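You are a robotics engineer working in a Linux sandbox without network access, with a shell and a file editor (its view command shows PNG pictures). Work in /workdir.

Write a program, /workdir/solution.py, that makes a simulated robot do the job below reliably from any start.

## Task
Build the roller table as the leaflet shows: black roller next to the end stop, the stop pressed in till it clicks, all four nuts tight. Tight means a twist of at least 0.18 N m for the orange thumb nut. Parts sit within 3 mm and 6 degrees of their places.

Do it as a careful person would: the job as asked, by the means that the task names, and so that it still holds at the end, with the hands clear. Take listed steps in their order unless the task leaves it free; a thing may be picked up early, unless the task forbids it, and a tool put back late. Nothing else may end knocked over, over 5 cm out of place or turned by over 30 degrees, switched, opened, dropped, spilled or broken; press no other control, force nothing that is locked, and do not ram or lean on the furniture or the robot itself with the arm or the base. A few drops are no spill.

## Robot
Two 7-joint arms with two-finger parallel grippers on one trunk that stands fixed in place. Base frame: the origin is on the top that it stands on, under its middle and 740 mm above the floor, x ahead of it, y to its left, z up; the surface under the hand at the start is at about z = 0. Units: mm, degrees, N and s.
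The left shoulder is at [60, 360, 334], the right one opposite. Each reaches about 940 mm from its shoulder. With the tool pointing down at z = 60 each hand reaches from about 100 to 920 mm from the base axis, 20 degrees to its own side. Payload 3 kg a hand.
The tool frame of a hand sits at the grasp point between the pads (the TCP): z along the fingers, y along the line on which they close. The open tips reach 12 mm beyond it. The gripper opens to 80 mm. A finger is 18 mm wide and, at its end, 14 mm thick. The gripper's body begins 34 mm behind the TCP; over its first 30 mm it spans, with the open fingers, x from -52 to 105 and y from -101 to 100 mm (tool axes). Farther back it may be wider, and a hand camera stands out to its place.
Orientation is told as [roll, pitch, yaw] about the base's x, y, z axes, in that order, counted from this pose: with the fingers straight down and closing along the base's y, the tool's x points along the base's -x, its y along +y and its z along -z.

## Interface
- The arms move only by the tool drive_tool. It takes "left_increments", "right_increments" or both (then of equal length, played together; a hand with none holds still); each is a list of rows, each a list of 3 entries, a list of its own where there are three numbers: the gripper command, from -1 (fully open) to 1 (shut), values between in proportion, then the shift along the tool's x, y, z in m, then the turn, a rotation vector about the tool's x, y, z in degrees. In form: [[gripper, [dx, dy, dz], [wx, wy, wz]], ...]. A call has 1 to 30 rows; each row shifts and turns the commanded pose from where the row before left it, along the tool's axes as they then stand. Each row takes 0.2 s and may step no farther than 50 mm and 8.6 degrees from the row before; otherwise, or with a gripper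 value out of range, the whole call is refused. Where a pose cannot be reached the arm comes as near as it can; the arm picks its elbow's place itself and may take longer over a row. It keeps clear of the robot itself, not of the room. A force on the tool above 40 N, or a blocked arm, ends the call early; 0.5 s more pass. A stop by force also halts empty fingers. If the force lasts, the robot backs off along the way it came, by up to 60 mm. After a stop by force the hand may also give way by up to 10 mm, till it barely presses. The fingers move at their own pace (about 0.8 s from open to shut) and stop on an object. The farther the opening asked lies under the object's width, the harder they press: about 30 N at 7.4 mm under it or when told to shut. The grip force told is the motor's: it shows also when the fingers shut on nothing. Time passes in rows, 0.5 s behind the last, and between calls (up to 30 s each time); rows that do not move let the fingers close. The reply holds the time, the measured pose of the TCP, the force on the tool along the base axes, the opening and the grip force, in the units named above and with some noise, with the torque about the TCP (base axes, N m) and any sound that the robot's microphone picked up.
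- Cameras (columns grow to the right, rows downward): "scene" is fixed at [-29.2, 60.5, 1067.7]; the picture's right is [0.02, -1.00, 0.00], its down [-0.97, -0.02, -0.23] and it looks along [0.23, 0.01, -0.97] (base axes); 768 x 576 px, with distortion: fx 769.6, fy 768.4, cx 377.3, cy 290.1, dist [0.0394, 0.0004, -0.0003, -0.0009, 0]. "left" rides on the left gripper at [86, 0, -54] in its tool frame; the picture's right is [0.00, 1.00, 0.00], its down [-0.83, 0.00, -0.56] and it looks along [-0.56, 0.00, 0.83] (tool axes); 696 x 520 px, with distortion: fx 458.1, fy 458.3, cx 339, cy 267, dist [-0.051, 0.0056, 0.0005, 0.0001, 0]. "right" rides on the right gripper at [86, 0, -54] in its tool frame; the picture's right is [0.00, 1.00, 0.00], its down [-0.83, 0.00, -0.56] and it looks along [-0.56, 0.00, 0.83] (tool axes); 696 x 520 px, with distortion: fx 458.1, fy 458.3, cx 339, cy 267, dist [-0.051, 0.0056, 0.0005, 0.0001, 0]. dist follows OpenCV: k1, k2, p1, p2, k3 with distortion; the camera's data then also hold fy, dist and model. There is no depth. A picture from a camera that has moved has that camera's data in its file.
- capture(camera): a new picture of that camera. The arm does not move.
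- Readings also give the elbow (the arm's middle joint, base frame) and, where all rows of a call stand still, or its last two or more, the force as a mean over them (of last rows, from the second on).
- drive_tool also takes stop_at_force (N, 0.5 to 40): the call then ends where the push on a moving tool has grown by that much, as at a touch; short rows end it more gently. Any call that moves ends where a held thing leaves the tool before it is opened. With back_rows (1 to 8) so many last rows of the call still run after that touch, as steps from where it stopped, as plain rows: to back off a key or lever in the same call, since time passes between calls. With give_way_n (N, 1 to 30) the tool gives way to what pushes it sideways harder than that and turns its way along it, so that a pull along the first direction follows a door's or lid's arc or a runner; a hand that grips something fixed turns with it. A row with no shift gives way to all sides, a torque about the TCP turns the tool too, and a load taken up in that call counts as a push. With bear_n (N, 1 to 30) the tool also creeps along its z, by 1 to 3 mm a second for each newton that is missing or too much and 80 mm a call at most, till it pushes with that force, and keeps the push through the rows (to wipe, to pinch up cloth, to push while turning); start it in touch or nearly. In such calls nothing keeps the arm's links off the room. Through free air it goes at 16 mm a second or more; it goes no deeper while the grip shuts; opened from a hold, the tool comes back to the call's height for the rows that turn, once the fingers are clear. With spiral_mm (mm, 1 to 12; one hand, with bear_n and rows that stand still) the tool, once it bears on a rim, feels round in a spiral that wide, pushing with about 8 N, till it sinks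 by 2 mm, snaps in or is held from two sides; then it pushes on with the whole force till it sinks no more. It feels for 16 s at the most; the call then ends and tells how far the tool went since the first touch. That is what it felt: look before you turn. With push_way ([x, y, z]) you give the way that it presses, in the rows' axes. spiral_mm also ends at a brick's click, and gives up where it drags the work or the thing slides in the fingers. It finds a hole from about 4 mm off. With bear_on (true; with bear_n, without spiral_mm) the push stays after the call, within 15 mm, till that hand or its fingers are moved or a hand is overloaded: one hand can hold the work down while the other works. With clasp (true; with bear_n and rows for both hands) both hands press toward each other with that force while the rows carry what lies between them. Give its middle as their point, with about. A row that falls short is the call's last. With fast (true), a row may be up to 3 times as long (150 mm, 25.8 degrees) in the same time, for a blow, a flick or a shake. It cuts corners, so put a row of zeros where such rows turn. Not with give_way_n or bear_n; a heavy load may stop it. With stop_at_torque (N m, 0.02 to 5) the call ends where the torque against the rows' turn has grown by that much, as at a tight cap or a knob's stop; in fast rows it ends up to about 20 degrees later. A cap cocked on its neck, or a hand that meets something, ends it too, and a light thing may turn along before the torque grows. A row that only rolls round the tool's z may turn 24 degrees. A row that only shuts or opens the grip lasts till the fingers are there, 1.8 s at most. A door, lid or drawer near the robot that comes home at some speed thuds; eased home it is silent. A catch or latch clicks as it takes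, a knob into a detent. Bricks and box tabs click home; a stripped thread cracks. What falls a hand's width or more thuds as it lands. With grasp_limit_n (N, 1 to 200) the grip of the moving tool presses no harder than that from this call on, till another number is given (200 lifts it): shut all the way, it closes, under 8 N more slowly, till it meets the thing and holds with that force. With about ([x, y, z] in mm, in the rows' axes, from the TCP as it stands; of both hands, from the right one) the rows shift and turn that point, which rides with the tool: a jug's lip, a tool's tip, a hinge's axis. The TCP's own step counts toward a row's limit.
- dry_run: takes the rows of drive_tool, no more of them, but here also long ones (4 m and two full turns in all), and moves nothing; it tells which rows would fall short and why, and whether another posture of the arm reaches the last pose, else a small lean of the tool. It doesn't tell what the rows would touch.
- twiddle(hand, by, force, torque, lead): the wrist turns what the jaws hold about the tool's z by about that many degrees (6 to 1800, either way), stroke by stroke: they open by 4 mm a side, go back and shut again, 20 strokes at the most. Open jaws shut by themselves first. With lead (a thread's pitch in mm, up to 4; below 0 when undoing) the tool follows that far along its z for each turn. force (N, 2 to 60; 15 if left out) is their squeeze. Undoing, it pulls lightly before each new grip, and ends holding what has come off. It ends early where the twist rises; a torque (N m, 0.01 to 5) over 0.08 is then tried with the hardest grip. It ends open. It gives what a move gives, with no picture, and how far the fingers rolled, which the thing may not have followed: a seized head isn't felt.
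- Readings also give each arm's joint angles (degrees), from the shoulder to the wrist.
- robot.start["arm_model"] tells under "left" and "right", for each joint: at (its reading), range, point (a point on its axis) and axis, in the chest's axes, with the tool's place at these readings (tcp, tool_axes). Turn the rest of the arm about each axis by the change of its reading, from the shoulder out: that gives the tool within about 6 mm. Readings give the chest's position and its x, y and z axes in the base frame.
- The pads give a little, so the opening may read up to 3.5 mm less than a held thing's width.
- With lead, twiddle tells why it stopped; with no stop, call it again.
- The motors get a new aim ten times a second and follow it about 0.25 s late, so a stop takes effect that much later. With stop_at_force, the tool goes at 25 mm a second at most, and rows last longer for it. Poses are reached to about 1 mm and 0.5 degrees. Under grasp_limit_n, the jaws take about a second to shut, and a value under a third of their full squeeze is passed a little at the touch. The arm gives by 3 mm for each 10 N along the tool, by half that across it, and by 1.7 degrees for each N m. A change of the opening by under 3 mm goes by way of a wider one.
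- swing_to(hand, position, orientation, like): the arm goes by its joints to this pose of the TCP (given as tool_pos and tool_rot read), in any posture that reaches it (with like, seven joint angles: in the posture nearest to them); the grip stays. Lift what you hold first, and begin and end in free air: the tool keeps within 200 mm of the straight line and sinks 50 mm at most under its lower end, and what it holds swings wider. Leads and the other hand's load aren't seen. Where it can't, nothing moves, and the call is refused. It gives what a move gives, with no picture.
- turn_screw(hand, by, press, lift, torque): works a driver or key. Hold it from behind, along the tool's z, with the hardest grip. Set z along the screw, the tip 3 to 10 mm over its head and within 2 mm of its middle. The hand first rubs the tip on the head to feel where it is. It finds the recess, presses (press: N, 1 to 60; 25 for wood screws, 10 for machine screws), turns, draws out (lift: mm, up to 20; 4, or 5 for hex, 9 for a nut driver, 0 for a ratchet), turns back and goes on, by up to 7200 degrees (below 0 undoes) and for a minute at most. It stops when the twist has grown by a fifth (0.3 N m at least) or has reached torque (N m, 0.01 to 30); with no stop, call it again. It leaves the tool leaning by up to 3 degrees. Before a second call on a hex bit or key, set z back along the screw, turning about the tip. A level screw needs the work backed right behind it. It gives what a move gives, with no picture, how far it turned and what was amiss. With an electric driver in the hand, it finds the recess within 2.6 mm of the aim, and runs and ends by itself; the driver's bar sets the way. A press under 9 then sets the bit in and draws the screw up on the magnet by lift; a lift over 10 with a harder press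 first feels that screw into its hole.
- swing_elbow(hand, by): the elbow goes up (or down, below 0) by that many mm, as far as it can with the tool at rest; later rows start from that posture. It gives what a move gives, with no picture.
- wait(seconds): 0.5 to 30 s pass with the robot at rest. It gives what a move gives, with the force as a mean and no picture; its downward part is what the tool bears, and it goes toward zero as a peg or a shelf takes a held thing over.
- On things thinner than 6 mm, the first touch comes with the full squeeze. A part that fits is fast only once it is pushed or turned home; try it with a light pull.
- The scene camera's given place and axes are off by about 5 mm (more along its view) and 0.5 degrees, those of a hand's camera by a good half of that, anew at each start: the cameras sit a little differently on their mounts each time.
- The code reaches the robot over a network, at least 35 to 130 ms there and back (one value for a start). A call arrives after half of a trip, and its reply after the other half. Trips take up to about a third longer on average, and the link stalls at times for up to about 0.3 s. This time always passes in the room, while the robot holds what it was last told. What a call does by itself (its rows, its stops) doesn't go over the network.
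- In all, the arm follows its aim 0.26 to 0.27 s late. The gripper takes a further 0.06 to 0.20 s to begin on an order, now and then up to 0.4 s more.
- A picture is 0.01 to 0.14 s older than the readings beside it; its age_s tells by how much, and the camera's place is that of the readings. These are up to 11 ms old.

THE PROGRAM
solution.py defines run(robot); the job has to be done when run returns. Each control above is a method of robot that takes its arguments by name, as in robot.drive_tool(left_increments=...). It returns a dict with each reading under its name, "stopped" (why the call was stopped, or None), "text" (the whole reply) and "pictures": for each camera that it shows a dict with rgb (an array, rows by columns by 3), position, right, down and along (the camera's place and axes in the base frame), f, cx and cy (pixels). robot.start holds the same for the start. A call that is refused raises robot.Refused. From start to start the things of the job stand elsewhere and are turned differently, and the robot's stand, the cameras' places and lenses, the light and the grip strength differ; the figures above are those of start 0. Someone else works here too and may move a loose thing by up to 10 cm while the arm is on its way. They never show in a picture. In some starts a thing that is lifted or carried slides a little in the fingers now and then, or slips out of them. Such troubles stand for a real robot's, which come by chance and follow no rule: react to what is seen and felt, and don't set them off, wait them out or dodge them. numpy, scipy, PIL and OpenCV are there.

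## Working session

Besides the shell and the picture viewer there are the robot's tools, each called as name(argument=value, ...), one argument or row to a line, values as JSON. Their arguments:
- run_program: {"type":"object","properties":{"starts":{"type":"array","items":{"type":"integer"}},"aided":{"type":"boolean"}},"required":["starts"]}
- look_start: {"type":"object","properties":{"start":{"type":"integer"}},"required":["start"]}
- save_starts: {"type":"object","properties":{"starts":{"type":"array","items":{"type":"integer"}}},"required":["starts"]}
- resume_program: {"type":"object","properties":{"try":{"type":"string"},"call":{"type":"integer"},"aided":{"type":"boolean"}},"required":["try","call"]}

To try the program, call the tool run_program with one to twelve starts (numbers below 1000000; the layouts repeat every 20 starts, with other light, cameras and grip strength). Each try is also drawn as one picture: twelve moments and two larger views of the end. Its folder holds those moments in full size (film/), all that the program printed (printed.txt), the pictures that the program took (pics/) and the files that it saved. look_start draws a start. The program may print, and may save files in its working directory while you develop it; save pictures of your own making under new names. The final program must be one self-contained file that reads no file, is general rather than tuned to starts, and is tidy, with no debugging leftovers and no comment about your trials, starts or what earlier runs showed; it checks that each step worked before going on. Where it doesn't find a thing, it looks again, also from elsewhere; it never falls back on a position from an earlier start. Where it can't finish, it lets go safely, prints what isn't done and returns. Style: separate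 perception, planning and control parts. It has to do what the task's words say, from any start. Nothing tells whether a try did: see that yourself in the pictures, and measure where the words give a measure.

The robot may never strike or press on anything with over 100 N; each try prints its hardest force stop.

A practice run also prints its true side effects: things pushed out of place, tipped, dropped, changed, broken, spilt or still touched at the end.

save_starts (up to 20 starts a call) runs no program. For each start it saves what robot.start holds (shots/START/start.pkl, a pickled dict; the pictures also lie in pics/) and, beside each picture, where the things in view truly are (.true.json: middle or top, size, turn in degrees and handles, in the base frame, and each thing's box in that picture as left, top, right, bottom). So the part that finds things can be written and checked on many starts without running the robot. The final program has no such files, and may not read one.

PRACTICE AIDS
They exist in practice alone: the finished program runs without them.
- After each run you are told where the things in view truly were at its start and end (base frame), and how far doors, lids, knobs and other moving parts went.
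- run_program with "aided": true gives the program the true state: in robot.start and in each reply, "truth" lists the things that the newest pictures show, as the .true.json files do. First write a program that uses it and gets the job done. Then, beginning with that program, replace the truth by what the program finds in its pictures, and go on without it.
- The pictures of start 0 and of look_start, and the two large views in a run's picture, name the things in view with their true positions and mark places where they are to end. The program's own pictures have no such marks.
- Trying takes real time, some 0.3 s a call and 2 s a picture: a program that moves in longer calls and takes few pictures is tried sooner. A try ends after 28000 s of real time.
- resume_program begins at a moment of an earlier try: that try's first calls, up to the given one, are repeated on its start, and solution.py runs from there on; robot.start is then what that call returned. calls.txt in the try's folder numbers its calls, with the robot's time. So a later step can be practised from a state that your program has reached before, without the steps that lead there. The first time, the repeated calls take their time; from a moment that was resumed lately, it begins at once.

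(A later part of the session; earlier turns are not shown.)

```bash
cd /workdir && cat src/p6_job.py dev_tail.py mkdev.sh
```

```text
# ======================================================================================
# The job
# ======================================================================================

STEPS = [(STOP, at(SOCKET_X, 0, 55, 90)),
         *((SILVER if i else BLACK, at(x, 0, 41.3, 90)) for i, x in enumerate(SLOTS)),
         *((RAIL, at(0, y, WALL_TOP + RAIL.rest)) for y in (STUD_Y, -STUD_Y)),
         *((NUT, at(x, y, RAIL_TOP + NUT.rest)) for y in (STUD_Y, -STUD_Y) for x in (STUD_X, -STUD_X))]

HIGH = 340                                  # the hands are over everything at this height
PARKS = {"left": (380, 540), "right": (380, -540)}
LOOKOUTS = {"left": [(350, 450), (350, 130), (350, 290), (450, 540), (280, 200), (470, 200)],
            "right": [(350, -170), (350, 130), (350, -20), (400, -420), (280, -100), (470, -100)]}
TIGHT = 0.24                                # N m, a third more than the task asks
FREE_TURN, FULL_TURN = 1850, 3600           # a nut is still loose after the first, surely home after the second
TRIES = 6


def lookout(x, y):
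    return pose((x, y, HIGH), turn(Y, CAMERA_TILT) @ DOWN)


class Builder:
    """Carries out the leaflet's steps."""

    def __init__(self, robot):
        self.link = Link(robot)
        self.arms = {side: Arm(self.link, side) for side in PARKS}
        self.scene = Scene([arm.linkage.shoulder for arm in self.arms.values()])
        self.planner = Planner(self.scene, {side: arm.linkage for side, arm in self.arms.items()})
        self.origin = None      # where the held part was taken from

    # ---- moving about

    def travel(self, arm, goal, opening=None):
        if not arm.load:
            self.ease_posture(arm)
        route = self.planner.route(arm.side, arm.tool, goal, arm.outline(opening or 0))
        if route is None:
            raise Mishap(f"the {arm.side} hand has no clear way")
        if opening:
            arm.opening = opening
        arm.follow(route)

    def ease_posture(self, arm):
        """Brings the elbow back up if the arm has wound itself out of the planned posture."""
        joints, wanted = arm.reading("joint angles"), arm.linkage.solve(arm.tool)
        if abs(joints[2]) > 35 and arm.linkage.slack(wanted) > 2:
            if min(self.planner.room(tool, arm.outline()) for tool in arm.linkage.arc(joints, wanted)) > 15:
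                arm.take_posture(wanted)

    def park(self, arm):
        if norm(arm.tool[:2, 3] - PARKS[arm.side]) > 20:
            self.travel(arm, lookout(*PARKS[arm.side]))

    def take_turn(self, side):
        """Parks the other arm and returns this one."""
        for arm in self.arms.values():
            if arm.side != side:
                self.park(arm)
        return self.arms[side]

    # ---- looking

    def look_down(self, side, x, y):
        arm = self.take_turn(side)
        self.travel(arm, lookout(x, y), 80)
        return arm.look()

    def survey(self):
        """Finds the frame, the leaflet and the parts, and calibrates both cameras."""
        for arm in self.arms.values():
            arm.follow([raised(arm.tool, HIGH - arm.tool[2, 3])])
        views = [view for side in self.arms for view in self.get_bearings(side)]
        self.scene.leaflet = find_leaflet(views, [self.scene.frame]) or self.scene.leaflet
        for view in sorted(views, key=lambda view: -norm(view.tool[:2, 3] - self.scene.frame.middle[:2])):
            if len(self.scene.loose) < len(STEPS):
                self.scene.add_parts(view)

    def get_bearings(self, side):
        """Looks from above till the frame shows, then calibrates this arm's camera on it."""
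        arm, scene = self.arms[side], self.scene
        views = [self.look_down(side, *LOOKOUTS[side][0])]
        for x, y in LOOKOUTS[side][1:]:
            views.append(self.look_down(side, x, y))
            frame = find_frame(views[-1])
            if frame is None:
                continue
            scene.frame = Thing(FRAME, frame)
            scene.leaflet = scene.leaflet or find_leaflet(views, [scene.frame])
            if scene.leaflet is None:
                continue
            close_views = [views[-1]]
            for tool in self.planner.frame_views(side):
                self.travel(arm, tool)
                close_views.append(arm.look())
            frame = calibrate(arm.camera, close_views, frame)
            if frame is not None:
                scene.frame.place = frame
                return views
        raise Mishap(f"the {side} camera did not find the frame and the leaflet")

    def search(self, near, satisfied):
        """Takes stock from above, first over a given point and then from everywhere else."""
        posts = [(side, np.array(place)) for side, places in LOOKOUTS.items() for place in places]
        posts.sort(key=lambda post: norm(post[1] - near[:2]))
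        for side, place in posts:
            self.scene.take_stock(self.look_down(side, *place))
            if satisfied():
                return

    # ---- planning a step

    def first_workable(self, transfers, base):
        """The first of these transfers that has clear ways and that the robot agrees to."""
        for transfer in transfers[:12]:
            part, side = transfer.part, transfer.side
            grasp, home = part.place @ spin(Z, transfer.heading) @ transfer.grip, base @ transfer.seat @ transfer.grip
            arm, handling = self.take_turn(side), HANDLING[part.shape]
            self.ease_posture(arm)
            load = np.vstack([PALM, finger_points(part.shape.width), apply(inv(grasp), part_points(part))])
            there = self.planner.route(side, arm.tool, backed(grasp, STANDOFF), arm.outline(handling.opening))
            back = self.planner.route(side, raised(grasp, LIFT), raised(home, handling.entry + 9), load, part)
            if there and back and arm.can_follow([*thinned(there), grasp, *thinned(back), home]):
                return transfer
        return None

    def choose(self, shape, seat):
        """A transfer of a loose part to its seat; first sets one down anew if none can go at once."""
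        for _ in range(2):
            parts = sorted(self.scene.parts(shape), key=lambda part: -part.middle[:2].sum())
            frame = self.scene.frame.place
            for part in parts:
                transfer = self.first_workable(self.planner.transfers(part, frame, seat, True), frame)
                if transfer:
                    return transfer
            if not any(self.relay(part, seat) for part in parts):
                break
        raise Mishap(f"no {shape.name} can be reached")

    def relay(self, part, seat):
        """Sets a part down where it can be taken up better; tells whether there was such a place."""
        for spot in self.planner.relay_spots(part, seat):
            transfer = self.first_workable(self.planner.transfers(part, np.eye(4), spot, False), np.eye(4))
            if transfer:
                self.put_down(self.fetch(transfer), transfer.seat)
                return True
        return False

    # ---- handling a part

    def fetch(self, transfer):
        """Takes up the part; returns the arm that holds it."""
        arm, part, handling = self.arms[transfer.side], transfer.part, HANDLING[transfer.part.shape]
        part.place = part.place @ spin(Z, transfer.heading)
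        self.travel(arm, backed(part.place @ transfer.grip, STANDOFF), handling.opening)
        if not self.scene.refit(part, arm.look()):
            raise Mishap(f"the {part.shape.name} is no longer where it was")
        grasp = part.place @ transfer.grip
        arm.follow([backed(grasp, 25), grasp], step=5, stop_at_force=6)
        arm.set_fingers(0)
        if not arm.grips(part.shape):
            arm.set_fingers(handling.opening)
            raise Mishap(f"the fingers did not close well on the {part.shape.name}")
        held = inv(arm.tool) @ part.place
        arm.load, self.origin = Thing(part.shape, squared(held, inv(transfer.grip))), part.place
        self.scene.take_away(part)
        arm.follow([raised(arm.tool, LIFT)], step=6)
        return arm

    def put_down(self, arm, place):
        """Lays the held part down gently, outside the frame."""
        shape = arm.load.shape
        self.travel(arm, raised(place, 2 * LIFT) @ inv(arm.load.place))
        arm.load.place = find_in_hand(arm.look(), arm.load) if arm.load else None
        arm.settle(raised(place, 6) @ inv(arm.load.place), part_points(arm.load), 0.8)
        arm.lower(6 + BOARD_TOP + 3, 1.5, 3)
        self.scene.loose.append(Thing(shape, at(*arm.carried.middle[:2], place[2, 3], yaw_of(place))))
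        arm.let_go(HANDLING[shape].opening)
        self.back_off(arm)

    def back_off(self, arm):
        arm.follow([backed(arm.tool, 10), backed(arm.tool, 40)], step=15)

    def line_up(self, arm, seat):
        """Brings the held part just over its seat, by pictures that show both it and the frame."""
        entry = HANDLING[arm.load.shape].entry
        for _ in range(4):
            self.travel(arm, raised(self.scene.frame.place @ seat, entry + 9) @ inv(arm.load.place))
            view = arm.look()
            arm.load.place = find_in_hand(view, arm.load)
            if not self.scene.track_frame(view, arm.carried):
                raise Mishap("the frame is no longer where it was")
            goal = raised(self.scene.frame.place @ seat, entry + 3) @ inv(arm.load.place)
            if norm((goal - arm.tool)[:2, 3]) < 4:
                arm.settle(goal, part_points(arm.load))
                return
        raise Mishap(f"the {arm.load.shape.name} cannot be lined up")

    def height_over(self, arm, seat):
        return arm.carried.middle[2] - seat[2, 3]

    def insert(self, arm, seat):
        """Lowers the held part till it is home; a nut only as far as its thread begins."""
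        shape, handling = arm.load.shape, HANDLING[arm.load.shape]
        for _ in range(4):
            self.line_up(arm, seat)
            touched = arm.lower(handling.entry + 3 + handling.push / 2 + 3, 1 if shape is NUT else 2, handling.push)
            if shape is NUT:
                home = self.start_thread(arm, seat)
            elif shape is STOP:
                home = "heard" in self.link.readings["text"] and abs(self.height_over(arm, seat)) < 3.5
            else:
                home = touched and abs(self.height_over(arm, seat)) < 2.5
            if home:
                return
            arm.follow([raised(arm.tool, handling.entry + 9 - self.height_over(arm, seat))], step=5)
        raise Mishap(f"the {shape.name} does not go in")

    def start_thread(self, arm, seat):
        """Turns the nut onto its stud under a light push; tells whether the thread has taken."""
        if self.height_over(arm, seat) > 7.2:
            arm.drive([arm.row()] * 5, bear_n=5)
        if not 3 < self.height_over(arm, seat) < 7.2:
            return False
        axis = pose((self.scene.frame.place @ seat)[:3, 3])
        poses = [axis @ spin(Z, -angle) @ inv(axis) @ arm.tool for angle in np.linspace(0, FIRST_TURN, 16)[1:]]
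        arm.drive(arm.rows_through(poses), bear_n=4, push_way=(-arm.tool[2, :3]).tolist())
        arm.rest()
        arm.drive(arm.rows_through([raised(arm.tool, 1.5)], 0.5) + [arm.row()] * 2)
        return arm.grips(NUT)

    def tighten(self, arm, seat):
        """Runs the started nut down its stud, stroke by stroke, and tightens it."""
        axis, handling = (self.scene.frame.place @ seat)[:3, 3], HANDLING[NUT]
        turned = FIRST_TURN
        upright = at(*axis, yaw_of(arm.tool) + 180) @ grip_pose(handling, 0, 0)
        height = 5.6
        arm.let_go(handling.release)
        if arm.tool[2, 2] > -0.995:
            self.back_off(arm)
            self.travel(arm, raised(upright, 35))
            arm.follow([raised(upright, height)], step=5, stop_at_force=6)
        back, forth = self.planner.turning_room(arm.side, upright, axis, arm.reading("joint angles"))
        first, span, ahead = upright @ spin(Z, -back), back + forth, back
        while turned < FULL_TURN:
            arm.opening = handling.release
            arm.drive([arm.row()] + arm.rolls(-ahead, 24) * (ahead > 1))
            rows = arm.rows_through([raised(first, max(0, height - (turned - FIRST_TURN) / 360))])
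            arm.opening = 0
            quick = np.clip(FREE_TURN - turned, 0, span)
            slow = min(span - quick, 6 * (27 - np.ceil(quick / 24)))
            ran = arm.drive(rows + [arm.row()] + arm.rolls(quick, 24) + arm.rolls(slow, 6), stop_at_torque=0.1)
            if not arm.grips(NUT):
                raise Mishap("the nut came off its stud")
            if not ran and self.pull_tight(arm, span - (yaw_of(first) - yaw_of(arm.tool)) % 360):
                return
            ahead = (yaw_of(first) - yaw_of(arm.tool) + 10) % 360 - 10
            turned += ahead
        raise Mishap("the nut does not get tight")

    def pull_tight(self, arm, room):
        """Turns on in small steps till the twist is reached; tells whether it was."""
        for _ in range(int(min(room, 75) / 3)):
            if arm.twist > TIGHT - 0.03:
                twists = []
                for _ in range(4):
                    arm.rest()
                    twists.append(arm.twist)
                if np.mean(twists) > TIGHT:
                    return True
            arm.drive(arm.rolls(3, 1.5))
        return False

    def build_in(self, shape, seat):
        transfer = self.choose(shape, seat)
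        arm = self.fetch(transfer)
        self.insert(arm, transfer.seat)
        if shape is NUT:
            self.tighten(arm, transfer.seat)
        arm.let_go(HANDLING[shape].release)
        self.back_off(arm)
        if not self.scene.accept(shape, seat, arm.look()):
            raise Mishap(f"the {shape.name} does not sit in its place")

    def recover(self, shape):
        """Frees the hands and looks at everything afresh."""
        for arm in self.arms.values():
            if arm.load and arm.grips(arm.load.shape):
                self.put_down(arm, self.origin)
            elif arm.tool[2, 3] < 110:
                arm.let_go(max(arm.gap, HANDLING[shape].release))
                self.back_off(arm)
            arm.load = None
        wanted = sum(step[0] is shape for step in STEPS[len(self.scene.built):])
        lowest = min(self.arms.values(), key=lambda arm: arm.tool[2, 3])
        self.search(lowest.tool[:3, 3], lambda: len(self.scene.parts(shape)) >= wanted)

    def build(self):
        self.survey()
        for shape, seat in STEPS:
            for attempt in range(TRIES):
                try:
                    if attempt or not self.scene.parts(shape):
                        self.recover(shape)
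                    self.build_in(shape, seat)
                    break
                except Mishap as mishap:
                    print(f"{shape.name}: {mishap}")
            else:
                raise Mishap(f"gave up on the {shape.name}")
        for arm in self.arms.values():
            self.park(arm)


def thinned(poses, count=12):
    return [poses[i] for i in np.unique(np.linspace(0, len(poses) - 1, count).astype(int))]


def squared(held, planned):
    """The pose of a part between the pads: as it lay, but centred and squared by them."""
    change = change_between(planned, held)
    return nudged(planned, change * (1, 0, 1, 0, 1, 0))


def run(robot):
    builder = Builder(robot)
    try:
        builder.build()
        print("The roller table is built.")
    except Mishap as mishap:
        print(f"Not finished: {mishap}. Still to be fitted:",
              ", ".join(shape.name for shape, _ in STEPS[len(builder.scene.built):]))


# ---- development log (not part of the final program)
import pickle as _pk, time as _tm
np.set_printoptions(precision=2, suppress=True, linewidth=200)
_N = [0]; _META = []; _B = []; _print = print
def print(*a):
    with open("log.txt", "a") as f: _print(*a, file=f)
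    import sys
    if sys._getframe(1).f_code.co_name in ("build", "run", "finish", "report"): _print(*a)
def _r(a, n=1): return np.round(np.asarray(a, float), n).tolist()
class _Spy:
    def __init__(s, robot): s._r = robot; s.start = robot.start; s.Refused = robot.Refused
    def __getattr__(s, name):
        f = getattr(s._r, name)
        def g(**kw):
            _N[0] += 1
            try: l = f(**kw)
            except s.Refused as e: print(f'#{_N[0]} {name} REFUSED', e); raise
            if name == 'capture': s.truth = l.get('truth'); return l
            if name == 'dry_run': print(f'#{_N[0]} dry', l['text'][:200]); return l
            h = kw.get('hand') or ('left' if 'left_increments' in kw else 'right' if 'right_increments' in kw else s.h); s.h = h
            extra = [x for x in l['text'].split('\n') if not x.startswith(('left_', 'right_', 'chest', 'clock', 'left joints', 'right joints', 'stops so far', 'stopped in'))]
            opt = {k: v for k, v in kw.items() if not k.endswith('increments') and k not in ('hand', 'position', 'orientation', 'like', 'push_way', 'seconds')}
            print(f"#{_N[0]} {l['clock']} {name[:5]} {h[0]}{len(kw.get(h + '_increments', []))}", opt or '', l[h + '_tool_pos'], l[h + '_tool_rot'], 'F', l[h + '_ft_force'], 'T', l[h + '_ft_torque'][2],
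                  'gap', l[h + '_finger_gap'], 'q', _r(np.array(l[h + '_joint angles'])[[2, 3, 6]], 0), (l['stopped'] or '')[:110], extra or '')
            return l
        return g
_look = Arm.look
def _look2(self):
    v = _look(self); sc = _B[0].scene
    _META.append(dict(n=_N[0], side=self.side, tool=v.tool, gap=self.gap, mount=self.camera.mount, grey=self.camera.grey, truth=getattr(self.link.robot, 'truth', None),
                      load=self.load and (self.load.shape.name, self.load.place), things=[(t.shape.name, t.place) for t in sc.things()], built=len(sc.built)))
    _pk.dump(_META, open('meta.pkl', 'wb')); print(f'#{_N[0]} look'); return v
Arm.look = _look2
_fit = fit
def fit(shape, guess, views, spread, others=()):
    import sys
    r = _fit(shape, guess, views, spread, others); who = sys._getframe(1).f_code.co_name
    if who in ('find_in_hand', 'track_frame', 'refit', 'accept'): print('   fit', who, shape.name, _r(change_between(guess, r.place), 2), round(r.support, 2), r.count)
    return r
def _wrap(cls, name, after=None):
    f = getattr(cls, name)
    def g(self, *a, **k):
        if after is None: print('==', name, *[x.name for x in a if isinstance(x, Shape)])
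        r = f(self, *a, **k)
        if after: after(self, r, *a)
        return r
    setattr(cls, name, g)
for _n in ('build_in', 'recover', 'relay', 'tighten', 'insert', 'put_down'): _wrap(Builder, _n)
def _scene(b, *a): print('   scene', [(t.shape.name[:6], *_r(t.middle, 0), round(yaw_of(t.place))) for t in b.scene.things()[3:] if t not in b.scene.built], [_r(change_between(CAMERA_MOUNT, a.camera.mount), 2) for a in b.arms.values()])
_wrap(Builder, 'survey', _scene); _wrap(Builder, 'search', _scene)
_wrap(Builder, 'first_workable', lambda b, t, ts, *a: print('   plan', t and (ts.index(t), t.side, round(t.cost, 1), _r(t.part.middle, 0), _r(t.grip[:3, 3]), _r(Rotation.from_matrix(t.grip[:3, :3] @ DOWN).as_euler('xyz', degrees=True), 0), _r(t.seat[:3, 3], 0), round(np.degrees(np.arccos(min(1, t.seat[2, 2]))))), len(ts)))
_wrap(Builder, 'height_over', lambda b, r, *a: print('   height', round(r, 2)))
_init = Builder.__init__
def _init2(self, robot): _init(self, _Spy(robot)); _B.append(self)
Builder.__init__ = _init2
#!/bin/bash
cat src/p*.py dev_tail.py $1 > solution.py; python -m pyflakes solution.py 2>/dev/null | head; python -c "import solution"
```

```bash
cd /workdir && ls runs/ | tail -8; wc runs/012_start4/printed.txt; grep -n "==\|plan\|fit \|height\|: " runs/012_start4/printed.txt | cut -c1-200 | head -150
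```

```text
007_start9
008_start0
009_start0
010_start0
011_start0
012_start0
012_start4
012_start7
  922 14495 82228 runs/012_start4/printed.txt
30:== build_in end stop
32:   plan (0, 'right', np.float64(2.1), [246.0, -182.0, 33.0], [0.8, 0.0, 19.7], [0.0, 25.0, 0.0], [142.0, 0.0, 55.0], 0) 12
35:   fit refit end stop [-0.83, -0.86, -0.0, -0.0, 0.0, -0.37] 0.98 42
36:#32 71.4 drive r11 {'stop_at_force': 6} [246.5, -182.9, 51.8] [0.0, 24.9, -1.6] F [0.0, 0.4, -0.1] T -0.02 gap 36.1 q [17.0, 166.0, 13.0]  
39:== insert
42:   fit find_in_hand end stop [0.51, -0.09, -1.68, 0.0, -0.18, -0.0] 0.9 52
43:   fit track_frame frame [0.22, -0.06, 0.0, 0.0, -0.0, -0.01] 0.89 158
49:#42 85.1 drive r15 {'stop_at_force': 20} [260.2, -4.7, 73.9] [-0.1, 25.0, -2.8] F [0.3, 0.0, 0.9] T 0.01 gap 11.6 q [24.0, 144.0, 36.0] stopped in row 15 (right hand): the force on the tool changed
50:   height -1.58
54:   fit accept end stop [0.06, 0.13, -1.5, 0.0, -0.26, -0.0] 0.85 60
55:== build_in black roller
57:   plan (0, 'right', np.float64(2.8), [245.0, -136.0, 21.0], [-0.8, 0.0, 9.7], [0.0, -10.0, 0.0], [100.0, 0.0, 41.0], 12) 118
60:   fit refit black roller [1.69, 0.18, 0.0, -0.0, -0.0, 0.04] 0.9 126
61:#49 100.8 drive r12 {'stop_at_force': 6} [243.3, -135.9, 30.3] [0.0, -10.1, 178.1] F [0.3, 0.6, -0.1] T 0.01 gap 41.5 q [23.0, 168.0, -152.0]  
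64:== insert
67:   fit find_in_hand black roller [-0.85, -0.1, 0.98, 0.0, -0.25, 0.0] 0.71 89
68:   fit find_in_hand black roller [1.06, -0.27, 0.0, -0.0, 0.0, 0.0] 0.65 89
69:   fit track_frame frame [-0.31, -0.69, -0.0, -0.0, -0.0, -0.08] 0.8 157
75:#59 113.8 drive r11 {'stop_at_force': 5} [260.6, 39.4, 49.9] [12.3, -10.0, 175.2] F [-1.0, 0.6, 0.6] T 0.03 gap 23.8 q [27.0, 136.0, -106.0] stopped in row 11 (right hand): the force on the tool ch
76:   height -1.04
80:   fit accept black roller [-0.38, 0.18, -0.46, 0.0, -0.69, 0.0] 0.96 76
81:== build_in silver roller
85:   plan (0, 'left', np.float64(2.1), [289.0, 544.0, 21.0], [1.0, 0.0, 10.2], [0.0, 15.0, 0.0], [60.0, 0.0, 41.0], 8) 134
88:   fit refit silver roller [-0.61, -0.43, 0.0, -0.0, -0.0, 0.0] 0.78 130
89:#68 136.7 drive l13 {'stop_at_force': 6} [289.3, 544.2, 30.3] [-0.3, 14.9, -9.7] F [-1.0, 0.1, 0.2] T -0.03 gap 41.8 q [-14.0, 164.0, -20.0]  
92:== insert
95:   fit find_in_hand silver roller [-0.1, -0.24, 0.44, -0.0, 2.57, -0.0] 0.82 78
96:   fit find_in_hand silver roller [0.36, -0.23, 0.0, -0.0, 0.0, -0.0] 0.71 75
97:   fit track_frame frame [0.72, 0.78, -0.0, -0.0, 0.0, -0.04] 0.94 151
103:#78 152.4 drive l11 {'stop_at_force': 5} [264.2, 77.9, 50.2] [-8.2, 14.7, -4.6] F [0.7, 1.1, 0.7] T -0.06 gap 23.9 q [26.0, 159.0, 11.0] stopped in row 11 (left hand): the force on the tool change
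104:   height -0.78
108:   fit accept silver roller [-0.46, -0.26, 0.49, 0.0, -0.19, 0.0] 0.9 96
109:== build_in silver roller
111:   plan (0, 'left', np.float64(5.2), [278.0, 481.0, 21.0], [1.2, 0.0, 10.7], [0.0, 20.0, 0.0], [20.0, 0.0, 41.0], 0) 49
114:   fit refit silver roller [-0.66, 0.0, 0.0, -0.0, -0.0, 0.02] 0.78 114
115:#85 164.2 drive l12 {'stop_at_force': 6} [277.4, 479.5, 30.4] [-0.1, 20.1, -9.9] F [0.3, -0.2, 0.6] T -0.04 gap 41.7 q [-11.0, 168.0, -9.0]  
118:== insert
121:   fit find_in_hand silver roller [0.39, -0.33, 0.36, -0.0, 1.07, -0.0] 0.78 74
122:   fit find_in_hand silver roller [0.0, -0.31, 0.0, -0.0, -0.0, -0.0] 0.84 74
123:   fit track_frame frame [-0.15, -0.18, -0.0, 0.0, 0.0, 0.03] 0.92 119
129:#95 179.0 drive l11 {'stop_at_force': 5} [266.0, 117.2, 50.5] [-0.1, 20.2, -3.0] F [-0.3, -0.4, 1.5] T -0.04 gap 23.8 q [21.0, 159.0, 22.0] stopped in row 11 (left hand): the force on the tool cha
130:   height -0.9
134:   fit accept silver roller [-0.1, -0.14, 0.43, -0.0, -0.65, -0.0] 0.86 110
135:== build_in silver roller
137:   plan (0, 'left', np.float64(7.9), [267.0, 418.0, 21.0], [23.1, 0.0, 11.0], [0.0, 25.0, 0.0], [-20.0, 0.0, 41.0], 0) 37
140:   fit refit silver roller [-0.06, -1.77, 0.0, -0.0, -0.0, -0.04] 0.8 116
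141:#102 190.4 drive l12 {'stop_at_force': 6} [289.0, 412.4, 32.0] [0.1, 24.8, -9.7] F [0.6, 0.2, 0.9] T 0.0 gap 41.9 q [-6.0, 167.0, -4.0]  
144:== insert
147:   fit find_in_hand silver roller [-0.13, -0.18, 0.82, 0.0, -1.12, -0.0] 0.93 74
148:   fit find_in_hand silver roller [0.82, -0.1, 0.0, -0.0, 0.0, -0.0] 0.75 77
149:   fit track_frame frame [0.14, 0.02, -0.0, -0.0, -0.0, -0.04] 0.83 186
155:#112 204.3 drive l11 {'stop_at_force': 5} [289.3, 155.8, 51.6] [0.1, 24.6, -2.2] F [0.3, 1.0, 0.0] T 0.03 gap 23.9 q [16.0, 158.0, 17.0] stopped in row 11 (left hand): the force on the tool change
156:   height -1.28
160:   fit accept silver roller [-0.26, -0.97, 0.75, -0.0, 0.79, -0.0] 0.94 114
161:== build_in silver roller
163:   plan (0, 'left', np.float64(8.6), [256.0, 355.0, 21.0], [1.1, 0.0, 11.2], [0.0, 30.0, 0.0], [-60.0, 0.0, 41.0], 12) 32
166:   fit refit silver roller [0.03, -1.77, 0.0, -0.0, 0.0, 0.02] 0.88 116
167:#119 214.0 drive l12 {'stop_at_force': 6} [257.0, 353.3, 31.9] [0.0, 29.9, -10.1] F [-0.6, 0.4, -0.2] T -0.03 gap 41.9 q [-0.0, 170.0, -1.0]  
170:== insert
173:   fit find_in_hand silver roller [-0.5, -0.49, 0.34, 0.0, 2.18, 0.0] 0.91 66
174:   fit find_in_hand silver roller [0.03, -0.43, 0.0, -0.0, 0.0, -0.0] 0.79 66
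175:   fit track_frame frame [1.25, -0.26, -0.0, -0.0, 0.0, -0.1] 0.85 134
181:#129 227.0 drive l11 {'stop_at_force': 5} [270.5, 197.6, 51.3] [-13.9, 29.2, -9.5] F [0.2, 0.3, 1.2] T -0.04 gap 23.9 q [8.0, 162.0, -10.0] stopped in row 10 (left hand): the force on the tool cha
182:   height -1.05
186:   fit accept silver roller [-0.45, -0.78, 0.95, 0.0, 0.65, -0.0] 0.98 103
187:== build_in silver roller
189:   plan (0, 'left', np.float64(8.2), [247.0, -76.0, 21.0], [23.1, 0.0, 11.2], [0.0, 30.0, 0.0], [-100.0, 0.0, 41.0], 16) 44
192:   fit refit silver roller [0.86, -0.51, 0.0, -0.0, 0.0, 0.01] 0.82 114
193:#136 241.1 drive l12 {'stop_at_force': 6} [222.5, -74.2, 31.4] [0.1, 30.3, 177.8] F [-0.7, 0.2, 0.3] T 0.05 gap 41.9 q [25.0, 138.0, -34.0]  
196:== insert
200:   fit find_in_hand silver roller [-0.04, -0.04, 0.84, 0.0, 1.01, -0.0] 0.82 73
201:   fit find_in_hand silver roller [0.28, -0.02, 0.0, -0.0, 0.0, -0.0] 0.68 74
202:   fit track_frame frame [1.6, -0.11, -0.0, -0.0, 0.0, -0.02] 0.83 137
208:#147 259.0 drive l11 {'stop_at_force': 5} [293.8, 235.6, 54.6] [-18.5, 29.0, -11.8] F [0.1, -0.3, 0.2] T 0.02 gap 23.9 q [4.0, 160.0, -18.0] stopped in row 9 (left hand): the force on the tool cha
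209:   height 2.83
210:   height 2.83
214:   fit find_in_hand silver roller [-0.06, -0.04, 0.66, 0.0, 1.1, -0.0] 0.73 73
215:   fit find_in_hand silver roller [-0.02, -0.01, 0.0, -0.0, -0.0, -0.0] 0.65 74
216:   fit track_frame frame [0.14, 0.14, -0.0, 0.0, -0.0, 0.01] 0.89 152
222:#156 269.5 drive l11 {'stop_at_force': 5} [294.1, 235.5, 54.7] [-18.0, 29.2, -11.5] F [-0.7, 0.2, 0.5] T 0.01 gap 23.9 q [4.0, 160.0, -17.0] stopped in row 9 (left hand): the force on the tool cha
223:   height 2.97
224:   height 2.97
228:   fit find_in_hand silver roller [-0.05, -0.06, 0.8, 0.0, 1.21, -0.0] 0.84 73
229:   fit find_in_hand silver roller [0.04, -0.0, 0.0, -0.0, -0.0, -0.0] 0.65 74
230:   fit track_frame frame [-0.11, 0.08, 0.0, 0.0, -0.0, 0.03] 0.92 152
232:#161 276.0 drive l11 {'stop_at_force': 5} [294.0, 235.9, 54.7] [-18.3, 29.5, -11.8] F [0.4, 0.7, 0.8] T 0.03 gap 23.9 q [4.0, 160.0, -18.0] stopped in row 9 (left hand): the force on the tool chan
233:   height 3.12
234:   height 3.12
238:   fit find_in_hand silver roller [-0.07, -0.08, 0.84, 0.0, 1.57, -0.0] 0.85 73
239:   fit find_in_hand silver roller [0.05, -0.03, 0.0, -0.0, -0.0, -0.0] 0.73 75
240:   fit track_frame frame [-0.08, -0.24, -0.0, -0.0, -0.0, -0.08] 0.89 151
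246:#170 286.2 drive l11 {'stop_at_force': 5} [294.7, 235.8, 56.1] [-18.7, 29.1, -12.4] F [-1.2, 0.9, 0.7] T 0.08 gap 23.9 q [4.0, 160.0, -18.0] stopped in row 8 (left hand): the force on the tool cha
247:   height 4.41
248:   height 4.41
250:silver roller: the silver roller does not go in
251:== recover silver roller
252:== put_down
256:   fit find_in_hand silver roller [-0.53, -0.11, 0.06, 0.0, -2.97, -0.0] 0.83 78
257:   fit find_in_hand silver roller [0.57, 0.02, 0.0, -0.0, 0.0, -0.0] 0.8 74
261:#178 299.9 drive l12 {'stop_at_force': 3} [223.0, -75.4, 31.9] [-0.2, 30.5, 177.9] F [1.3, 0.5, 0.7] T 0.03 gap 23.9 q [26.0, 137.0, -34.0] stopped in row 5 (left hand): the force on the tool chan
268:   fit track_frame frame [-0.9, 0.52, 0.0, 0.0, 0.0, 0.06] 0.93 410
270:== build_in silver roller
273:   plan (0, 'left', np.float64(8.1), [247.0, -75.0, 21.0], [23.1, 0.0, 11.2], [0.0, 30.0, 0.0], [-100.0, 0.0, 41.0], 16) 44
277:   fit refit silver roller [0.12, -0.07, 0.0, -0.0, -0.0, -0.1] 0.88 114
278:#190 338.9 drive l13 {'stop_at_force': 6} [223.7, -73.9, 31.0] [-0.1, 29.9, 177.8] F [-0.7, 0.4, 1.0] T 0.02 gap 41.9 q [27.0, 138.0, -34.0]  
281:== insert
285:   fit find_in_hand silver roller [0.11, -0.09, 0.74, -0.0, -0.26, -0.0] 0.77 71
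286:   fit find_in_hand silver roller [0.9, -0.05, 0.0, -0.0, 0.0, -0.0] 0.77 71
287:   fit track_frame frame [0.69, -0.43, -0.0, 0.0, -0.0, -0.02] 0.88 152
293:#201 357.1 drive l11 {'stop_at_force': 5} [292.7, 235.6, 52.7] [-18.5, 28.6, -11.8] F [-0.3, -0.1, 1.1] T 0.03 gap 23.9 q [6.0, 161.0, -18.0] stopped in row 10 (left hand): the force on the tool c
294:   height 1.23
298:   fit accept silver roller [-0.91, 0.33, 0.76, -0.0, 0.58, -0.0] 0.93 96
299:== build_in rail
301:   plan (0, 'left', np.float64(1.7), [337.0, 438.0, 14.0], [-2.8, 0.0, 10.4], [0.0, 15.0, 0.0], [0.0, 44.0, 56.0], 0) 29
304:   fit refit rail [-1.82, -0.46, 0.0, 0.0, -0.0, 0.05] 0.98 93
305:#208 368.0 drive l12 {'stop_at_force': 6} [337.3, 433.7, 24.3] [-0.2, 15.1, 80.4] F [0.2, -0.3, 0.6] T -0.03 gap 39.9 q [-5.0, 163.0, 11.0]  
308:== insert
311:   fit find_in_hand rail [-0.02, -0.37, 0.44, 0.0, -0.35, -0.0] 0.88 50
312:   fit find_in_hand rail [-0.02, -0.41, 0.0, 0.0, 0.0, -0.04] 0.88 50
313:   fit track_frame frame [-0.31, 0.46, -0.0, 0.0, 0.0, 0.07] 0.88 85
319:#218 381.9 drive l15 {'stop_at_force': 5} [309.2, 129.3, 69.2] [-0.2, 15.0, 86.7] F [-0.6, 0.1, -0.4] T -0.04 gap 17.4 q [21.0, 161.0, 57.0] stopped in row 12 (left hand): the force on the tool ch
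320:   height 2.91
321:   height 2.91
325:   fit find_in_hand rail [0.02, 0.0, 0.19, 0.0, -0.07, 0.0] 0.9 50
326:   fit find_in_hand rail [-0.02, 0.02, 0.0, 0.0, 0.0, 0.02] 0.9 50
327:   fit track_frame frame [-0.04, -0.12, -0.0, 0.0, 0.0, 0.03] 0.9 88
333:#227 393.8 drive l15 {'stop_at_force': 5} [309.2, 129.8, 66.0] [-0.3, 15.0, 87.2] F [-0.1, -0.4, 1.2] T -0.06 gap 17.4 q [22.0, 160.0, 55.0] stopped in row 15 (left hand): the force on the tool ch
334:   height -0.29
338:   fit accept rail [0.04, -0.02, 2.09, 0.0, 1.07, 0.0] 0.97 60
339:rail: the rail does not sit in its place
340:== recover rail
345:   fit track_frame frame [0.2, -0.26, -0.0, 0.0, 0.0, -0.07] 0.76 514
349:   fit track_frame frame [-0.32, 0.16, -0.0, 0.0, 0.0, 0.06] 0.74 511
353:   fit track_frame frame [0.52, -0.1, -0.0, -0.0, 0.0, -0.13] 0.69 499
356:   fit track_frame frame [-0.21, 0.03, -0.0, 0.0, 0.0, 0.06] 0.74 476
359:   fit track_frame frame [0.08, -0.15, -0.0, 0.0, 0.0, 0.0] 0.72 544
363:   fit track_frame frame [-0.45, 0.6, 0.0, 0.0, 0.0, 0.07] 0.75 493
366:   fit track_frame frame [-0.28, 0.31, 0.0, -0.0, 0.0, -0.23] 0.71 399
369:   fit track_frame frame [-0.03, -0.51, 0.0, 0.0, 0.0, 0.12] 0.7 437
373:   fit track_frame frame [0.69, -0.19, -0.0, 0.0, -0.0, 0.02] 0.81 233
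377:   fit track_frame frame [-0.45, -0.03, 0.0, -0.0, -0.0, 0.06] 0.74 298
381:   fit track_frame frame [-0.04, 0.34, -0.0, 0.0, -0.0, 0.13] 0.95 79
385:   fit track_frame frame [0.0, 0.0, -0.0, 0.0, -0.0, -0.0] 0.0 0
387:== build_in rail
389:   plan (0, 'right', np.float64(0.2), [341.0, -178.0, 14.0], [-4.0, 0.0, 8.5], [0.0, 0.0, 0.0], [0.0, 44.0, 56.0], 0) 16
392:   fit refit rail [-0.39, -0.22, -0.0, 0.0, 0.0, 0.13] 0.93 120
393:#267 488.9 drive r11 {'stop_at_force': 6} [342.8, -182.1, 23.1] [-0.1, 0.0, 87.9] F [0.6, 0.0, -0.2] T -0.01 gap 39.7 q [-0.0, 164.0, -40.0]  
396:== insert
399:   fit find_in_hand rail [-0.03, -0.24, -0.07, 0.0, -0.01, -0.0] 0.92 50
400:   fit find_in_hand rail [-0.02, -0.24, -0.0, 0.0, -0.0, -0.01] 0.92 50
```

```bash
cd /workdir && sed -n '1,135p' runs/012_start4/printed.txt | cut -c1-260 | sed -e "s/stopped in row/SIR/; s/the force on the tool.*//" | head -135
```

```text
#1 1.2 drive l3  [509.4, 232.7, 340.3] [0.0, 0.0, 0.0] F [0.4, -0.4, -0.4] T -0.02 gap 79.9 q [17.0, 133.0, 12.0]  
#2 2.1 drive r2  [597.2, -287.2, 340.7] [0.0, 0.0, 0.0] F [0.5, 0.7, -0.2] T -0.02 gap 80.0 q [3.0, 119.0, 8.0]  
#3 5.3 drive r13  [379.9, -540.0, 339.6] [-0.2, 34.1, -0.3] F [0.0, 0.1, -0.5] T 0.01 gap 80.0 q [-12.0, 129.0, -18.0]  
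#4 8.1 drive l11  [348.5, 449.5, 340.1] [-0.1, 34.1, -0.1] F [-0.5, 0.2, 0.0] T -0.01 gap 79.9 q [0.0, 138.0, -11.0]  
#5 look
#6 11.4 drive l13  [350.9, 129.6, 338.5] [-0.1, 34.3, 0.2] F [0.1, 0.9, 0.5] T -0.01 gap 79.9 q [22.0, 130.0, 22.0]  
#7 look
#8 19.6 drive l10  [310.1, 229.1, 157.8] [0.3, 33.9, -0.2] F [-0.2, 0.4, 0.4] T -0.01 gap 79.9 q [19.0, 155.0, 10.0]  
#9 look
#10 22.0 drive l9  [274.3, 162.7, 146.3] [-0.3, 15.0, -45.1] F [-0.2, -0.7, 0.3] T -0.01 gap 79.9 q [31.0, 165.0, -12.0]  
#11 look
#12 26.1 drive l17  [281.9, 117.8, 141.8] [0.0, 25.0, 45.1] F [0.4, 0.6, 0.0] T 0.0 gap 79.9 q [29.0, 164.0, 43.0]  
#13 look
#14 28.9 drive l11  [302.2, 30.1, 156.8] [-0.1, 33.9, 0.1] F [0.4, -0.3, 0.4] T 0.04 gap 79.9 q [31.0, 138.0, 30.0]  
#15 look
#16 33.8 drive l19  [379.6, 539.3, 343.1] [0.1, 34.2, 0.0] F [-0.1, 0.2, 0.3] T 0.01 gap 79.9 q [-4.0, 128.0, -19.0]  
#17 37.2 drive r14  [349.3, -170.4, 341.5] [0.4, 34.5, 0.5] F [-0.6, 0.4, -0.1] T 0.0 gap 80.0 q [13.0, 133.0, 19.0]  
#18 look
#19 40.5 drive r12  [349.6, 130.7, 338.8] [-0.1, 34.1, -0.1] F [0.2, 0.0, -0.4] T -0.02 gap 80.0 q [27.0, 96.0, 50.0]  
#20 look
#21 45.9 drive r9  [308.1, 221.3, 155.6] [0.0, 34.1, -0.1] F [-0.2, -0.5, 0.1] T -0.04 gap 80.0 q [26.0, 93.0, 54.0]  
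#22 look
#23 48.5 drive r10  [272.8, 155.0, 147.0] [0.0, 14.8, -45.0] F [-0.4, -0.2, 0.4] T 0.02 gap 80.0 q [18.0, 129.0, 95.0]  
#24 look
#25 53.8 drive r23  [268.6, 99.0, 145.7] [0.0, 14.8, 45.0] F [-0.4, 0.2, -0.4] T 0.0 gap 80.0 q [26.0, 126.0, 22.0]  
#26 look
#27 56.2 drive r9  [298.9, 22.1, 157.7] [0.0, 34.2, 0.3] F [-0.5, -0.2, -0.1] T 0.03 gap 80.0 q [22.0, 131.0, 34.0]  
#28 look
   scene [('frame', 266.0, 137.0, 0.0, -93), ('leafle', 409.0, 83.0, 0.0, -92), ('rail', 337.0, 438.0, 14.0, 80), ('silver', 267.0, 418.0, 21.0, 170), ('silver', 289.0, 544.0, 21.0, 170), ('silver', 256.0, 355.0, 21.0, 170), ('silver', 278.0, 481.0, 21.0, 170)
== build_in end stop
#29 dry every row is in reach
   plan (0, 'right', np.float64(2.1), [246.0, -182.0, 33.0], [0.8, 0.0, 19.7], [0.0, 25.0, 0.0], [142.0, 0.0, 55.0], 0) 12
#30 68.6 drive r10  [266.5, -182.5, 98.2] [0.1, 24.8, -1.7] F [-0.2, 0.2, 0.1] T 0.02 gap 36.1 q [15.0, 165.0, 16.0]  
#31 look
   fit refit end stop [-0.83, -0.86, -0.0, -0.0, 0.0, -0.37] 0.98 42
#32 71.4 drive r11 {'stop_at_force': 6} [246.5, -182.9, 51.8] [0.0, 24.9, -1.6] F [0.0, 0.4, -0.1] T -0.02 gap 36.1 q [17.0, 166.0, 13.0]  
#33 72.6 drive r1  [246.6, -182.8, 51.8] [-0.1, 25.1, -1.7] F [-0.1, -0.5, -0.2] T -0.01 gap 11.6 q [17.0, 166.0, 13.0]  
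#34 74.0 drive r4  [246.4, -182.7, 63.8] [-0.1, 25.1, -1.7] F [-0.2, -1.0, -0.3] T -0.03 gap 11.6 q [17.0, 166.0, 14.0]  
== insert
#35 76.6 drive r10  [260.8, -4.2, 97.2] [-0.2, 25.0, -2.8] F [-0.2, -0.6, 0.1] T 0.05 gap 11.6 q [24.0, 144.0, 36.0]  
#36 look
   fit find_in_hand end stop [0.51, -0.09, -1.68, 0.0, -0.18, -0.0] 0.9 52
   fit track_frame frame [0.22, -0.06, 0.0, 0.0, -0.0, -0.01] 0.89 158
#37 77.7 drive r2  [260.0, -4.7, 91.7] [0.3, 25.2, -2.6] F [-0.2, 0.1, -0.2] T 0.01 gap 11.6 q [24.0, 145.0, 35.0]  
#38 78.7 drive r2  [260.6, -5.5, 92.2] [-0.5, 25.4, -2.9] F [-1.3, -0.2, -0.8] T 0.0 gap 11.6 q [24.0, 144.0, 36.0]  
#39 79.6 drive r2  [260.3, -4.3, 92.5] [0.3, 25.2, -2.1] F [0.3, 0.4, -0.3] T 0.01 gap 11.6 q [24.0, 144.0, 35.0]  
#40 80.6 drive r2  [260.7, -4.8, 92.5] [0.0, 25.6, -2.7] F [-0.3, 0.2, 0.4] T 0.02 gap 11.6 q [24.0, 144.0, 36.0]  
#41 81.6 drive r2  [260.0, -4.9, 92.7] [-0.2, 24.9, -2.8] F [-0.6, 0.2, -0.1] T 0.01 gap 11.6 q [24.0, 145.0, 36.0]  
#42 85.1 drive r15 {'stop_at_force': 20} [260.2, -4.7, 73.9] [-0.1, 25.0, -2.8] F [0.3, 0.0, 0.9] T 0.01 gap 11.6 q [24.0, 144.0, 36.0] SIR 15 (right hand): 
   height -1.58
#43 86.2 drive r1  [260.2, -4.7, 73.9] [-0.1, 25.0, -2.8] F [-1.3, -0.4, -0.6] T -0.02 gap 26.4 q [24.0, 144.0, 36.0]  
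#44 87.8 drive r5  [276.6, -5.2, 109.3] [-0.1, 25.0, -2.8] F [0.5, -0.4, -0.2] T -0.01 gap 26.4 q [24.0, 143.0, 36.0]  
#45 look
   fit accept end stop [0.06, 0.13, -1.5, 0.0, -0.26, -0.0] 0.85 60
== build_in black roller
#46 dry every row is in reach
   plan (0, 'right', np.float64(2.8), [245.0, -136.0, 21.0], [-0.8, 0.0, 9.7], [0.0, -10.0, 0.0], [100.0, 0.0, 41.0], 12) 118
#47 97.7 drive r27  [254.2, -136.7, 79.7] [0.0, -10.1, 178.1] F [0.5, -0.2, 0.9] T 0.01 gap 41.5 q [23.0, 169.0, -152.0]  
#48 look
   fit refit black roller [1.69, 0.18, 0.0, -0.0, -0.0, 0.04] 0.9 126
#49 100.8 drive r12 {'stop_at_force': 6} [243.3, -135.9, 30.3] [0.0, -10.1, 178.1] F [0.3, 0.6, -0.1] T 0.01 gap 41.5 q [23.0, 168.0, -152.0]  
#50 101.9 drive r1  [243.4, -135.9, 30.3] [0.0, -10.1, 178.0] F [0.3, -0.2, 0.0] T -0.03 gap 23.8 q [23.0, 168.0, -152.0]  
#51 103.1 drive r3  [243.1, -136.1, 41.4] [0.0, -10.1, 178.0] F [-0.3, 0.4, -1.0] T 0.01 gap 23.8 q [24.0, 168.0, -152.0]  
== insert
#52 106.2 drive r12  [262.0, 38.5, 72.9] [12.2, -9.8, 175.3] F [0.8, -0.6, -0.6] T -0.01 gap 23.8 q [28.0, 136.0, -108.0]  
#53 look
   fit find_in_hand black roller [-0.85, -0.1, 0.98, 0.0, -0.25, 0.0] 0.71 89
   fit find_in_hand black roller [1.06, -0.27, 0.0, -0.0, 0.0, 0.0] 0.65 89
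   fit track_frame frame [-0.31, -0.69, -0.0, -0.0, -0.0, -0.08] 0.8 157
#54 107.3 drive r2  [261.8, 39.7, 67.1] [12.2, -9.8, 175.3] F [0.6, 0.2, -0.5] T 0.01 gap 23.8 q [28.0, 136.0, -108.0]  
#55 108.3 drive r2  [260.9, 39.4, 67.5] [12.2, -9.8, 174.8] F [1.3, 0.6, -0.7] T -0.01 gap 23.8 q [28.0, 136.0, -107.0]  
#56 109.2 drive r2  [261.3, 38.7, 66.7] [12.2, -9.8, 175.3] F [-0.1, 0.0, -1.3] T 0.02 gap 23.8 q [28.0, 136.0, -108.0]  
#57 110.2 drive r2  [261.6, 39.3, 66.7] [11.9, -10.2, 175.3] F [-1.0, -0.4, -0.4] T -0.04 gap 23.8 q [28.0, 136.0, -108.0]  
#58 111.2 drive r2  [261.4, 38.6, 66.9] [12.4, -10.0, 175.2] F [-0.3, -0.1, 0.3] T -0.01 gap 23.8 q [28.0, 136.0, -108.0]  
#59 113.8 drive r11 {'stop_at_force': 5} [260.6, 39.4, 49.9] [12.3, -10.0, 175.2] F [-1.0, 0.6, 0.6] T 0.03 gap 23.8 q [27.0, 136.0, -106.0] SIR 11 (right hand): 
   height -1.04
#60 115.0 drive r1  [260.6, 39.4, 49.9] [12.3, -10.0, 175.2] F [-0.3, 0.7, 0.3] T 0.0 gap 28.6 q [27.0, 136.0, -106.0]  
#61 116.4 drive r4  [268.2, 46.9, 87.7] [12.4, -10.0, 175.2] F [0.4, 0.6, -0.7] T -0.01 gap 28.6 q [29.0, 134.0, -109.0]  
#62 look
   fit accept black roller [-0.38, 0.18, -0.46, 0.0, -0.69, 0.0] 0.96 76
== build_in silver roller
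#63 126.0 drive r30  [455.7, -326.5, 308.1] [18.6, 19.2, 67.8] F [0.0, 0.1, 0.3] T -0.01 gap 28.6 q [9.0, 129.0, -56.0]  
#64 129.6 drive r15  [377.6, -539.9, 340.6] [0.3, 34.1, 0.0] F [-0.3, 0.1, 0.0] T -0.03 gap 28.6 q [-4.0, 129.0, -19.0]  
#65 dry every row is in reach
   plan (0, 'left', np.float64(2.1), [289.0, 544.0, 21.0], [1.0, 0.0, 10.2], [0.0, 15.0, 0.0], [60.0, 0.0, 41.0], 8) 134
#66 133.5 drive l13  [302.5, 540.5, 79.4] [0.2, 15.1, -10.0] F [-0.3, 0.3, 0.1] T -0.02 gap 41.8 q [-12.0, 165.0, -23.0]  
#67 look
   fit refit silver roller [-0.61, -0.43, 0.0, -0.0, -0.0, 0.0] 0.78 130
#68 136.7 drive l13 {'stop_at_force': 6} [289.3, 544.2, 30.3] [-0.3, 14.9, -9.7] F [-1.0, 0.1, 0.2] T -0.03 gap 41.8 q [-14.0, 164.0, -20.0]  
#69 138.4 drive l1  [289.3, 544.2, 30.3] [-0.3, 14.9, -9.7] F [0.0, -0.3, -0.1] T -0.03 gap 24.0 q [-14.0, 164.0, -20.0]  
#70 139.8 drive l4  [288.8, 544.8, 42.0] [-0.3, 14.9, -9.6] F [0.2, -0.3, -0.1] T -0.03 gap 23.9 q [-14.0, 165.0, -21.0]  
== insert
#71 144.7 drive l21  [262.3, 78.2, 70.9] [-8.3, 14.6, -5.1] F [1.0, -0.1, -0.8] T 0.01 gap 23.9 q [26.0, 160.0, 12.0]  
#72 look
   fit find_in_hand silver roller [-0.1, -0.24, 0.44, -0.0, 2.57, -0.0] 0.82 78
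   fit find_in_hand silver roller [0.36, -0.23, 0.0, -0.0, 0.0, -0.0] 0.71 75
   fit track_frame frame [0.72, 0.78, -0.0, -0.0, 0.0, -0.04] 0.94 151
#73 145.8 drive l2  [263.9, 78.3, 67.8] [-8.3, 14.7, -4.6] F [-0.2, 0.6, -0.1] T 0.04 gap 23.9 q [26.0, 160.0, 12.0]  
#74 146.8 drive l2  [264.8, 78.7, 67.0] [-8.3, 14.7, -5.1] F [-0.8, -0.2, -0.6] T 0.0 gap 23.9 q [26.0, 159.0, 12.0]  
#75 147.8 drive l2  [263.8, 77.4, 67.5] [-8.2, 14.8, -4.6] F [0.6, -0.3, -0.2] T 0.01 gap 23.9 q [26.0, 159.0, 13.0]  
#76 148.7 drive l2  [264.2, 79.0, 66.3] [-8.2, 14.8, -5.1] F [-0.5, -0.4, -0.6] T -0.03 gap 23.9 q [26.0, 160.0, 12.0]  
#77 149.7 drive l2  [264.0, 78.0, 68.3] [-8.2, 14.8, -4.6] F [0.5, 0.1, 0.5] T 0.02 gap 23.9 q [26.0, 160.0, 13.0]  
#78 152.4 drive l11 {'stop_at_force': 5} [264.2, 77.9, 50.2] [-8.2, 14.7, -4.6] F [0.7, 1.1, 0.7] T -0.06 gap 23.9 q [26.0, 159.0, 11.0] SIR 11 (left hand): 
   height -0.78
#79 153.4 drive l1  [264.3, 78.9, 49.9] [-8.1, 14.8, -4.5] F [0.3, 3.4, -0.4] T 0.03 gap 28.3 q [26.0, 159.0, 11.0]  
#80 154.8 drive l4  [274.9, 82.7, 88.5] [-8.2, 14.7, -4.6] F [-0.7, 0.1, -0.1] T 0.01 gap 28.8 q [25.0, 160.0, 14.0]  
#81 look
   fit accept silver roller [-0.46, -0.26, 0.49, 0.0, -0.19, 0.0] 0.9 96
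== build_in silver roller
#82 dry every row is in reach
   plan (0, 'left', np.float64(5.2), [278.0, 481.0, 21.0], [1.2, 0.0, 10.7], [0.0, 20.0, 0.0], [20.0, 0.0, 41.0], 0) 49
#83 161.1 drive l15  [297.2, 479.1, 78.7] [-0.1, 20.1, -9.9] F [0.4, 0.2, -1.6] T 0.01 gap 41.7 q [-9.0, 168.0, -14.0]  
#84 look
   fit refit silver roller [-0.66, 0.0, 0.0, -0.0, -0.0, 0.02] 0.78 114
#85 164.2 drive l12 {'stop_at_force': 6} [277.4, 479.5, 30.4] [-0.1, 20.1, -9.9] F [0.3, -0.2, 0.6] T -0.04 gap 41.7 q [-11.0, 168.0, -9.0]  
#86 165.9 drive l1  [277.5, 479.6, 30.6] [-0.1, 20.1, -9.9] F [-0.3, -0.6, 2.5] T 0.03 gap 23.8 q [-11.0, 168.0, -9.0]  
#87 167.1 drive l3  [277.4, 479.6, 42.5] [-0.1, 20.1, -9.9] F [0.5, -0.1, -0.2] T -0.02 gap 23.8 q [-11.0, 169.0, -10.0]  
== insert
#88 171.2 drive l17  [265.1, 117.3, 72.5] [0.0, 20.0, -2.8] F [0.0, 0.8, -0.7] T 0.01 gap 23.8 q [22.0, 160.0, 23.0]  
#89 look
   fit find_in_hand silver roller [0.39, -0.33, 0.36, -0.0, 1.07, -0.0] 0.78 74
   fit find_in_hand silver roller [0.0, -0.31, 0.0, -0.0, -0.0, -0.0] 0.84 74
   fit track_frame frame [-0.15, -0.18, -0.0, 0.0, 0.0, 0.03] 0.92 119
#90 172.3 drive l2  [265.0, 116.8, 67.0] [0.1, 20.0, -2.8] F [-0.1, -0.3, 0.2] T -0.04 gap 23.8 q [22.0, 160.0, 23.0]  
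#91 173.2 drive l2  [265.8, 116.5, 67.5] [0.1, 20.0, -2.8] F [-0.2, 0.4, 0.1] T -0.02 gap 23.8 q [22.0, 160.0, 23.0]  
#92 174.2 drive l2  [264.8, 117.1, 67.1] [-0.1, 20.2, -2.5] F [-0.6, 0.3, -1.0] T 0.01 gap 23.8 q [22.0, 160.0, 22.0]  
#93 175.2 drive l2  [265.3, 117.3, 67.5] [-0.1, 20.2, -2.5] F [0.0, 0.2, 0.3] T -0.02 gap 23.8 q [22.0, 160.0, 22.0]  
#94 176.3 drive l2  [265.5, 117.6, 67.0] [-0.1, 20.2, -3.0] F [0.3, 0.0, -1.0] T -0.01 gap 23.8 q [22.0, 160.0, 22.0]  
#95 179.0 drive l11 {'stop_at_force': 5} [266.0, 117.2, 50.5] [-0.1, 20.2, -3.0] F [-0.3, -0.4, 1.5] T -0.04 gap 23.8 q [21.0, 159.0, 22.0] SIR 11 (left hand): 
   height -0.9
#96 180.5 drive l1  [266.0, 117.7, 50.4] [-0.1, 20.2, -3.0] F [0.3, 1.7, 0.3] T -0.03 gap 28.5 q [21.0, 159.0, 22.0]  
#97 182.1 drive l5  [279.3, 116.5, 88.0] [-0.1, 20.2, -3.0] F [-0.9, -0.3, 0.7] T -0.05 gap 28.8 q [21.0, 158.0, 22.0]  
#98 look
   fit accept silver roller [-0.1, -0.14, 0.43, -0.0, -0.65, -0.0] 0.86 110
== build_in silver roller
```

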